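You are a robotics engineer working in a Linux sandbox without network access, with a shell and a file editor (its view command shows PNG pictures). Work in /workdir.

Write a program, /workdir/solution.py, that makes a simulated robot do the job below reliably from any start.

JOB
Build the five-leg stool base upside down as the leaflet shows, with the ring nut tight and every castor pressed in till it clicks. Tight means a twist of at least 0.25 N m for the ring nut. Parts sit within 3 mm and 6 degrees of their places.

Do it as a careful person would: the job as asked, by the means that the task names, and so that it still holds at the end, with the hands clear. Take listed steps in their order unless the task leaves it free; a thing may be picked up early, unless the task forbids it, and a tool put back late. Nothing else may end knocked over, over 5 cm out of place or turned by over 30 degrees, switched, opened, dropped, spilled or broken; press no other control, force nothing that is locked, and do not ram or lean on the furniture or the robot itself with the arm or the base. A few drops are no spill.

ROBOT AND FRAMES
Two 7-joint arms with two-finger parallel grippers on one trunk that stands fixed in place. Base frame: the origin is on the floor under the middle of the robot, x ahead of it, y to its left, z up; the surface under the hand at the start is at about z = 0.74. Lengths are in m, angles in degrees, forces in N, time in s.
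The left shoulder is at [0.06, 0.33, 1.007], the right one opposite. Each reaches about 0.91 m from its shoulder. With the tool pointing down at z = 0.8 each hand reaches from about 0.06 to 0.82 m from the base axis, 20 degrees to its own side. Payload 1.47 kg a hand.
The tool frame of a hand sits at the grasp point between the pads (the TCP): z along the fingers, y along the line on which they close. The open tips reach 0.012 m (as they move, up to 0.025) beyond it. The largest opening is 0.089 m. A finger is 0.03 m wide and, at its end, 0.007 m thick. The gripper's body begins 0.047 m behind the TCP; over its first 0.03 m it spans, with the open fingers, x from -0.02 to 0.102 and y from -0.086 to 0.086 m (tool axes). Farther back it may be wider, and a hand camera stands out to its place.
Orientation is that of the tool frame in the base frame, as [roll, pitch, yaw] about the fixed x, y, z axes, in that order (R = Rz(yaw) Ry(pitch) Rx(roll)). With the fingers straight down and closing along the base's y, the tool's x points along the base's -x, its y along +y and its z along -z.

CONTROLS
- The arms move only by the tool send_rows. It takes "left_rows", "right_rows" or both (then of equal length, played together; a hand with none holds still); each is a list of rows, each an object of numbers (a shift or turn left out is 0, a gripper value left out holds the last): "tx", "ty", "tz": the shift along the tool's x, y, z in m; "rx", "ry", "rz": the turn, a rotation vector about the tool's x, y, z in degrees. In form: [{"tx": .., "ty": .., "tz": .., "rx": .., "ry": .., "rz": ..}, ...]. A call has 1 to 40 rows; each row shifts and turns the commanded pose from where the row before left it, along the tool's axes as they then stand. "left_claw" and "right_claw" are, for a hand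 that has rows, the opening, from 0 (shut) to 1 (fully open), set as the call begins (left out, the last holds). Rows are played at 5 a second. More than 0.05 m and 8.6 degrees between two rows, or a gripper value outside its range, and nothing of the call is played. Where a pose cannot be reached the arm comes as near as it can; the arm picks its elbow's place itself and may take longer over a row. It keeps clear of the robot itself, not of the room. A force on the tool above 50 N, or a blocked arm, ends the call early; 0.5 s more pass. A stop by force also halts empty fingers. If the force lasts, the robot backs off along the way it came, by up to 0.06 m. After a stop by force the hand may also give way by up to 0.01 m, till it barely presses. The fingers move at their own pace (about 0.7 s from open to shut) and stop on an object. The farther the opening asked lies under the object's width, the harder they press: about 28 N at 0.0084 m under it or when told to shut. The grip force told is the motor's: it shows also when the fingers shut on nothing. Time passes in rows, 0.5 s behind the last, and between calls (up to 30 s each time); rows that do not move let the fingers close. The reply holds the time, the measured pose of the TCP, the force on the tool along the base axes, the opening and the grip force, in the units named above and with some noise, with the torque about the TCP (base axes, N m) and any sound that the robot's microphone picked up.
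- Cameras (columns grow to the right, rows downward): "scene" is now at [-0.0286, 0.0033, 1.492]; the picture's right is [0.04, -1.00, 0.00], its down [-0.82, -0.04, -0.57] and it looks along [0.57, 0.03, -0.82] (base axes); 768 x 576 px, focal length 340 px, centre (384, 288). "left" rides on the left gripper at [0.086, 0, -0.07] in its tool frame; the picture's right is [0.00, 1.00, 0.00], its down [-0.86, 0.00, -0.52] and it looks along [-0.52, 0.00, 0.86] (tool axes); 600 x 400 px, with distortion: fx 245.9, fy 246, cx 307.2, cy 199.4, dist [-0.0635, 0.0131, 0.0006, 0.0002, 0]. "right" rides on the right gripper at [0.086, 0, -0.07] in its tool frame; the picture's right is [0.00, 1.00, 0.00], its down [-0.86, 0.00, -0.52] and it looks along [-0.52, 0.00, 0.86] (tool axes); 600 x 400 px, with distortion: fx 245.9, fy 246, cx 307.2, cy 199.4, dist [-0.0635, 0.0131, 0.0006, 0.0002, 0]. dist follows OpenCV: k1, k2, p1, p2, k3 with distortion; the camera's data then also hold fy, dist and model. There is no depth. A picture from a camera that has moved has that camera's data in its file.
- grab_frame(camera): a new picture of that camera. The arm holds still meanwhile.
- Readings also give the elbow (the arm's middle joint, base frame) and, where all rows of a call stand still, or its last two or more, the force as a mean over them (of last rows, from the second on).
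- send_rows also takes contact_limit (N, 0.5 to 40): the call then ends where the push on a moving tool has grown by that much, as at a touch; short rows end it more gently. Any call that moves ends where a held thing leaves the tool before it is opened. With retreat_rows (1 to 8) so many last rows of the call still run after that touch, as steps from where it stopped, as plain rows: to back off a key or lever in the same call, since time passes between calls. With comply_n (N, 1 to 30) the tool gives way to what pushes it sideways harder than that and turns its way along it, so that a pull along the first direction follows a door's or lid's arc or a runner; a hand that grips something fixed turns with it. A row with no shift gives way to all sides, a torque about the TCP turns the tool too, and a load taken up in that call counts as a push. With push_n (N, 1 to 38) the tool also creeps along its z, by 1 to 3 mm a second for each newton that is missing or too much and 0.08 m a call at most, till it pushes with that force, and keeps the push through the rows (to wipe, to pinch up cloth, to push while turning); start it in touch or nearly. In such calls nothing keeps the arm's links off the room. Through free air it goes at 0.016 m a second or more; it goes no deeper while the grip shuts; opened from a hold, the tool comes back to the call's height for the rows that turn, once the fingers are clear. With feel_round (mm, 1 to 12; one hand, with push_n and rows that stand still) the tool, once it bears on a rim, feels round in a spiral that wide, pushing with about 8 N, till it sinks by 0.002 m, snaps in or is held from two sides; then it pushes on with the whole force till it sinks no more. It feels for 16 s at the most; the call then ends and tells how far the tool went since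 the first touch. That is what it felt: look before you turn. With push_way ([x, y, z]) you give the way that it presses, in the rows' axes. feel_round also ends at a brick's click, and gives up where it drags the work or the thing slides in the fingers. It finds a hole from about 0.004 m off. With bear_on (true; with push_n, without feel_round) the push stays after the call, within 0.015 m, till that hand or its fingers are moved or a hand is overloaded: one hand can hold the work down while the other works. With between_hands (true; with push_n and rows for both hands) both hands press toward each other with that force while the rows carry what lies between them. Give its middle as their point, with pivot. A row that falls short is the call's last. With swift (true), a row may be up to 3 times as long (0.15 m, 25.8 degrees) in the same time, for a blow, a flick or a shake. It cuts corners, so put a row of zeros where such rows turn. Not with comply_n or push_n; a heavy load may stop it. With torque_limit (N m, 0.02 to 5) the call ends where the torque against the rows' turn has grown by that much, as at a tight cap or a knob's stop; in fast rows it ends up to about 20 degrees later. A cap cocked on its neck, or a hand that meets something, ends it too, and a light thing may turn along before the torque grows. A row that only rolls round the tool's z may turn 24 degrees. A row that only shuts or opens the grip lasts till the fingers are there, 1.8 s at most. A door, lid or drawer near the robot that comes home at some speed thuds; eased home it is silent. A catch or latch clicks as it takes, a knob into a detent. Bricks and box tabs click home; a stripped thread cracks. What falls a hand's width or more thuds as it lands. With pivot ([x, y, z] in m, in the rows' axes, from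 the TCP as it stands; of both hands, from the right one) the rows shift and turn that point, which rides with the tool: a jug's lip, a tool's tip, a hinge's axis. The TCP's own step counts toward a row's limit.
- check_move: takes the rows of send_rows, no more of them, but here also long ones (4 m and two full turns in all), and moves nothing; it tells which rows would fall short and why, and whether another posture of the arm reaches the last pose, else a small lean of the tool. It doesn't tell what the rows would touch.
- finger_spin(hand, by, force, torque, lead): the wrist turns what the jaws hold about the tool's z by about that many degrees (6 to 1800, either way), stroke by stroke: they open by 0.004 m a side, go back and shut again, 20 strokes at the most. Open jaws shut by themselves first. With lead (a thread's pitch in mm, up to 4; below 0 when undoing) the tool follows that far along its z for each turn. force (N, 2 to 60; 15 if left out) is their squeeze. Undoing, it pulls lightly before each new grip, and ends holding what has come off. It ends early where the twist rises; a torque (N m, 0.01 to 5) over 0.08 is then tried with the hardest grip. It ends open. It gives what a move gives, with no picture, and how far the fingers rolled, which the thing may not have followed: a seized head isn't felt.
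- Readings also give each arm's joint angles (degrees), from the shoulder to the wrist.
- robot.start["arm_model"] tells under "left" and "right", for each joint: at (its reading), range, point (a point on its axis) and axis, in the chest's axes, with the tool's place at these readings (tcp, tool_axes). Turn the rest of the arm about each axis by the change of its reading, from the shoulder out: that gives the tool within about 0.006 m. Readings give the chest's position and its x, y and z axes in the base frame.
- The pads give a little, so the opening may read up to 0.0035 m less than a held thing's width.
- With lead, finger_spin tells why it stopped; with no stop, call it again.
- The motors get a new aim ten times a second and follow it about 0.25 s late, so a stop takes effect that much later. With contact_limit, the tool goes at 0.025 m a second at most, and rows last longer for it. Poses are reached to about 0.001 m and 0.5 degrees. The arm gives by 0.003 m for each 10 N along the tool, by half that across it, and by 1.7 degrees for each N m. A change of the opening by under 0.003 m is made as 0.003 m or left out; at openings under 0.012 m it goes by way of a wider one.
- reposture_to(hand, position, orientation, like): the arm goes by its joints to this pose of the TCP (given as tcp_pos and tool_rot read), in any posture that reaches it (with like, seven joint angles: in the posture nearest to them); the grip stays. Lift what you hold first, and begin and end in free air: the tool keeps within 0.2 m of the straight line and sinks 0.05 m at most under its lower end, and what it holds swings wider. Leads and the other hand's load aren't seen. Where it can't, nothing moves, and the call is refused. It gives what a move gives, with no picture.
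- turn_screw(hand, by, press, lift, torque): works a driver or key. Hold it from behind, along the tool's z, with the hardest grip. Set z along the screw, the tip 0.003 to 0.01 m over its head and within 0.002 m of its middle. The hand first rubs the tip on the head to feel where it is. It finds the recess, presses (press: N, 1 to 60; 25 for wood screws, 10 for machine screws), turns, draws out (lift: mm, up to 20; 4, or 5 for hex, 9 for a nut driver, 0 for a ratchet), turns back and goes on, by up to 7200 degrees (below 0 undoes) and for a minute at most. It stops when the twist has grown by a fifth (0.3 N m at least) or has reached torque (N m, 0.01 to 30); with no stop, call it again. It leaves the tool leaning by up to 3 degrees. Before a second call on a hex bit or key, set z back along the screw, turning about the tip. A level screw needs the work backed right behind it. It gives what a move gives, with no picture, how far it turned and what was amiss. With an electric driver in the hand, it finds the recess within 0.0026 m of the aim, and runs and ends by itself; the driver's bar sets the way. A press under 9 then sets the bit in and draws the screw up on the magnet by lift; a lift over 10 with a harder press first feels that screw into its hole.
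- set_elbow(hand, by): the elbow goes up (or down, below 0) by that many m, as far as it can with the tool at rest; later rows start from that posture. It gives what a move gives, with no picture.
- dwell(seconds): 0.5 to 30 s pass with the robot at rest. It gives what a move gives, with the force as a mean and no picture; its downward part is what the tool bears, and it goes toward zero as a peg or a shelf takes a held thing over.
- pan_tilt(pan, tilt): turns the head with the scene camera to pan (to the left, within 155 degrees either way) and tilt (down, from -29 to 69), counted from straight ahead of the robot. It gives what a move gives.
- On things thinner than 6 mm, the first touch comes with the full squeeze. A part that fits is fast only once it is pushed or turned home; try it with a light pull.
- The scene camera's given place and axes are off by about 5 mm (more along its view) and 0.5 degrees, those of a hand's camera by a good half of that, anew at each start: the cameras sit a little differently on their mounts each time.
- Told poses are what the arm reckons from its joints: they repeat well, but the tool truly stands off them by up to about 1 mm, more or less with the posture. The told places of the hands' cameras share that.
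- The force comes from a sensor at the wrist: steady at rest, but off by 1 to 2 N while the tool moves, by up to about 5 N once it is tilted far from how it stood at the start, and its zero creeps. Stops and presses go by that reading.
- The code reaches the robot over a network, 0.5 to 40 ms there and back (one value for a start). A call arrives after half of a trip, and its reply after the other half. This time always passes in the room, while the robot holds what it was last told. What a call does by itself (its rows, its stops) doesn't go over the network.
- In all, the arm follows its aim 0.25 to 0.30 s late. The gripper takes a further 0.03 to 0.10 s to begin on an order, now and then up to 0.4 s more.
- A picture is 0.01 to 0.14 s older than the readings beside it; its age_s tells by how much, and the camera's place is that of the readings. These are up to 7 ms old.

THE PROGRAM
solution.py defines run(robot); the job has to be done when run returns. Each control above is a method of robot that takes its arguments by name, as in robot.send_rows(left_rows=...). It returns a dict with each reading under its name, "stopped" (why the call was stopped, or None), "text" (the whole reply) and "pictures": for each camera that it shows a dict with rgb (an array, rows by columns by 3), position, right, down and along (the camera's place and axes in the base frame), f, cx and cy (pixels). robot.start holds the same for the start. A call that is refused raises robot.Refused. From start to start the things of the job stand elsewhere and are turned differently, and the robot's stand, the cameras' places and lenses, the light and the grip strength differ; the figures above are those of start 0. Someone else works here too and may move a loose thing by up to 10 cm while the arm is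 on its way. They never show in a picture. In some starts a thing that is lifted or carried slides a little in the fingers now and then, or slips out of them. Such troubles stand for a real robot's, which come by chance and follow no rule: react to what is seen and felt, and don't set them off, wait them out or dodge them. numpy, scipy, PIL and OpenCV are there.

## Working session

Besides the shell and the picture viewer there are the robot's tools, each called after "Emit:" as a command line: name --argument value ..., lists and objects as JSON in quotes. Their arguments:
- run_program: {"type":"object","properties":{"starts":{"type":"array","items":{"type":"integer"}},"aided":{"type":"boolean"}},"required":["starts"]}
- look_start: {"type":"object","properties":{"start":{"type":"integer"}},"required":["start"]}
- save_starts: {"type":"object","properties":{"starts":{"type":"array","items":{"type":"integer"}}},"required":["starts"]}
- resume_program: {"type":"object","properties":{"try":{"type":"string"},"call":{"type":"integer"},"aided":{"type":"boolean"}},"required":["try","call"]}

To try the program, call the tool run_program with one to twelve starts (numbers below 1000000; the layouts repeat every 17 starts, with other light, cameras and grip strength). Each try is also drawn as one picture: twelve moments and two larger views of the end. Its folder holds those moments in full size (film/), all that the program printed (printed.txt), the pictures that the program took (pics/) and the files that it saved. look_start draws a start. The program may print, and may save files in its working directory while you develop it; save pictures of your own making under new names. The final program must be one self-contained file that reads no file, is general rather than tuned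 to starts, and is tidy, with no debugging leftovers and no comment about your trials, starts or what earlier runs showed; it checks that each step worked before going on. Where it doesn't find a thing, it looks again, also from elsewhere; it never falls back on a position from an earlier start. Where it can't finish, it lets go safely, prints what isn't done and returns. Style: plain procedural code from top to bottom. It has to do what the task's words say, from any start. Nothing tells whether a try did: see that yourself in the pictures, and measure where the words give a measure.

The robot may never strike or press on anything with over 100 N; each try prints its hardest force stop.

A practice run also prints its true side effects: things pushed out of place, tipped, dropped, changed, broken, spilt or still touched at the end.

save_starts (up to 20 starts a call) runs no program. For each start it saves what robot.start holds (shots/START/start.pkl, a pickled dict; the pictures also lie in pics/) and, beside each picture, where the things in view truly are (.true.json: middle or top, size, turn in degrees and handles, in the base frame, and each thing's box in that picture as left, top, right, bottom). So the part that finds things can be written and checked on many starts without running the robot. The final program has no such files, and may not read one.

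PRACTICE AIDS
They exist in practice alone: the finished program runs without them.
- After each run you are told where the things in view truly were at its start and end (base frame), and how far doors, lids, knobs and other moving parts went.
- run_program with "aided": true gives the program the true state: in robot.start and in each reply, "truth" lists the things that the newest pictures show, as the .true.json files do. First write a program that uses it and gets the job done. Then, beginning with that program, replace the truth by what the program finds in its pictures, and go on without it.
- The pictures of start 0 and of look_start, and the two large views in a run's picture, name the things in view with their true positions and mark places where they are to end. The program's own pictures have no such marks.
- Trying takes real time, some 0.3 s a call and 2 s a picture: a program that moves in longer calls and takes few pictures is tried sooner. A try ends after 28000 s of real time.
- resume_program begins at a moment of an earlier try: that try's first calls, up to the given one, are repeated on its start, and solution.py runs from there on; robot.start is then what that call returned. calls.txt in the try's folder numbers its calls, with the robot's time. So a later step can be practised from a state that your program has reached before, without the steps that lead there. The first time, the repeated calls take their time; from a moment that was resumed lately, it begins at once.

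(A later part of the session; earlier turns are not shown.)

```bash
cd /workdir && sed -n 2225,2282p solution.py
```

```text
    for k, grasp in enumerate(grasps):
        points = apply(LEG_SEATS[0] @ grasp["pose"], hand_and_wrist)
        cost[..., k] -= 2 * grasp["cost"]
        if length(points[points[:, 2] > 0.085, :2]).min() < room or grasp["pose"][0, 3] < 0.09:
            cost[..., k] = np.inf
    for side, which, best in zip(*np.unravel_index(np.argsort(cost, None)[:6], cost.shape)):
        hand, leg, grasp = HANDS[side], legs[which], grasps[best]
        if np.isfinite(cost[side, which, best]) and approach(hand, leg["pose"] @ swung @ grasp["pose"], grasp["open"]):
            require(see(leg, [look(hand)]), "a leg is not where it was")
            close_in(hand, leg["pose"] @ swung @ grasp["pose"])
            require(opening(hand) > 0.02, "the leg was not gripped")
            move(leg, leg["pose"] @ swung)
            return hand
    raise Failed("a leg cannot be held")


def screw_nut(nut):
    """One hand holds a leg at the end of its play while the other turns the nut down till it is tight."""
    hub, hand = nut["base"], nearer_hand(nut["pose"][:3, 3])
    legs = [leg for leg in parts_of("leg") if leg["pose"][1, 0] * ROBOT["arm"][hand]["side"] > 0.2]
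    helper = steady(legs, 2.2, [other(hand)], 0.125)
    depth = GRASPS["nut"][0]["pose"][2, 3]
    heading = heading_of(hub["pose"][:3, 3] - shoulder(hand)) + 120

    def start(rise):
        return downward((*hub["pose"][:2, 3], nut["pose"][2, 3] + depth + rise), heading)

    set_opening(hand, 0.07)
    go(hand, start(0.06), start(0))
    close_in(hand, start(0))
    for _ in range(16):
        require(abs(opening(hand) - 0.055) < 0.004, "the nut was not gripped")
        before = tool(hand)[2, 3]
        stopped = play(hand, [{"rz": 6}] * 40, push_n=2, torque_limit=0.2)
        nut["pose"] = shift(z=tool(hand)[2, 3] - before) @ nut["pose"]
        if stopped and twist_up(hand):
            break
        set_opening(hand, 0.07)
        wound_back = postures_for(hand, start(0)[None], near=joints(hand))[0][0]
        require(swing(hand, start(0), wound_back), "the wrist is stuck")
        set_opening(hand, 0)
    else:
        raise Failed("the nut does not get tight")
    back_off(hand, 0.07)
    back_off(helper, 0.055)
    require(height_over_seat(hand, nut, place_at(shift(z=0.062), hub)) < 0.003, "the nut is not down on the plate")


def twist_up(hand):
    """Turn on in small steps till the wrist keeps a twist well over the one asked for."""
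    twists = []
    for _ in range(10):
        play(hand, [{"rz": 1}] * 2 + [{}] * 3)
        twists.append(reading(hand, "wrist_torque")[2])
        if min(twists[-2:]) > 0.4 and twists[1:]:
            return True
    return False
```

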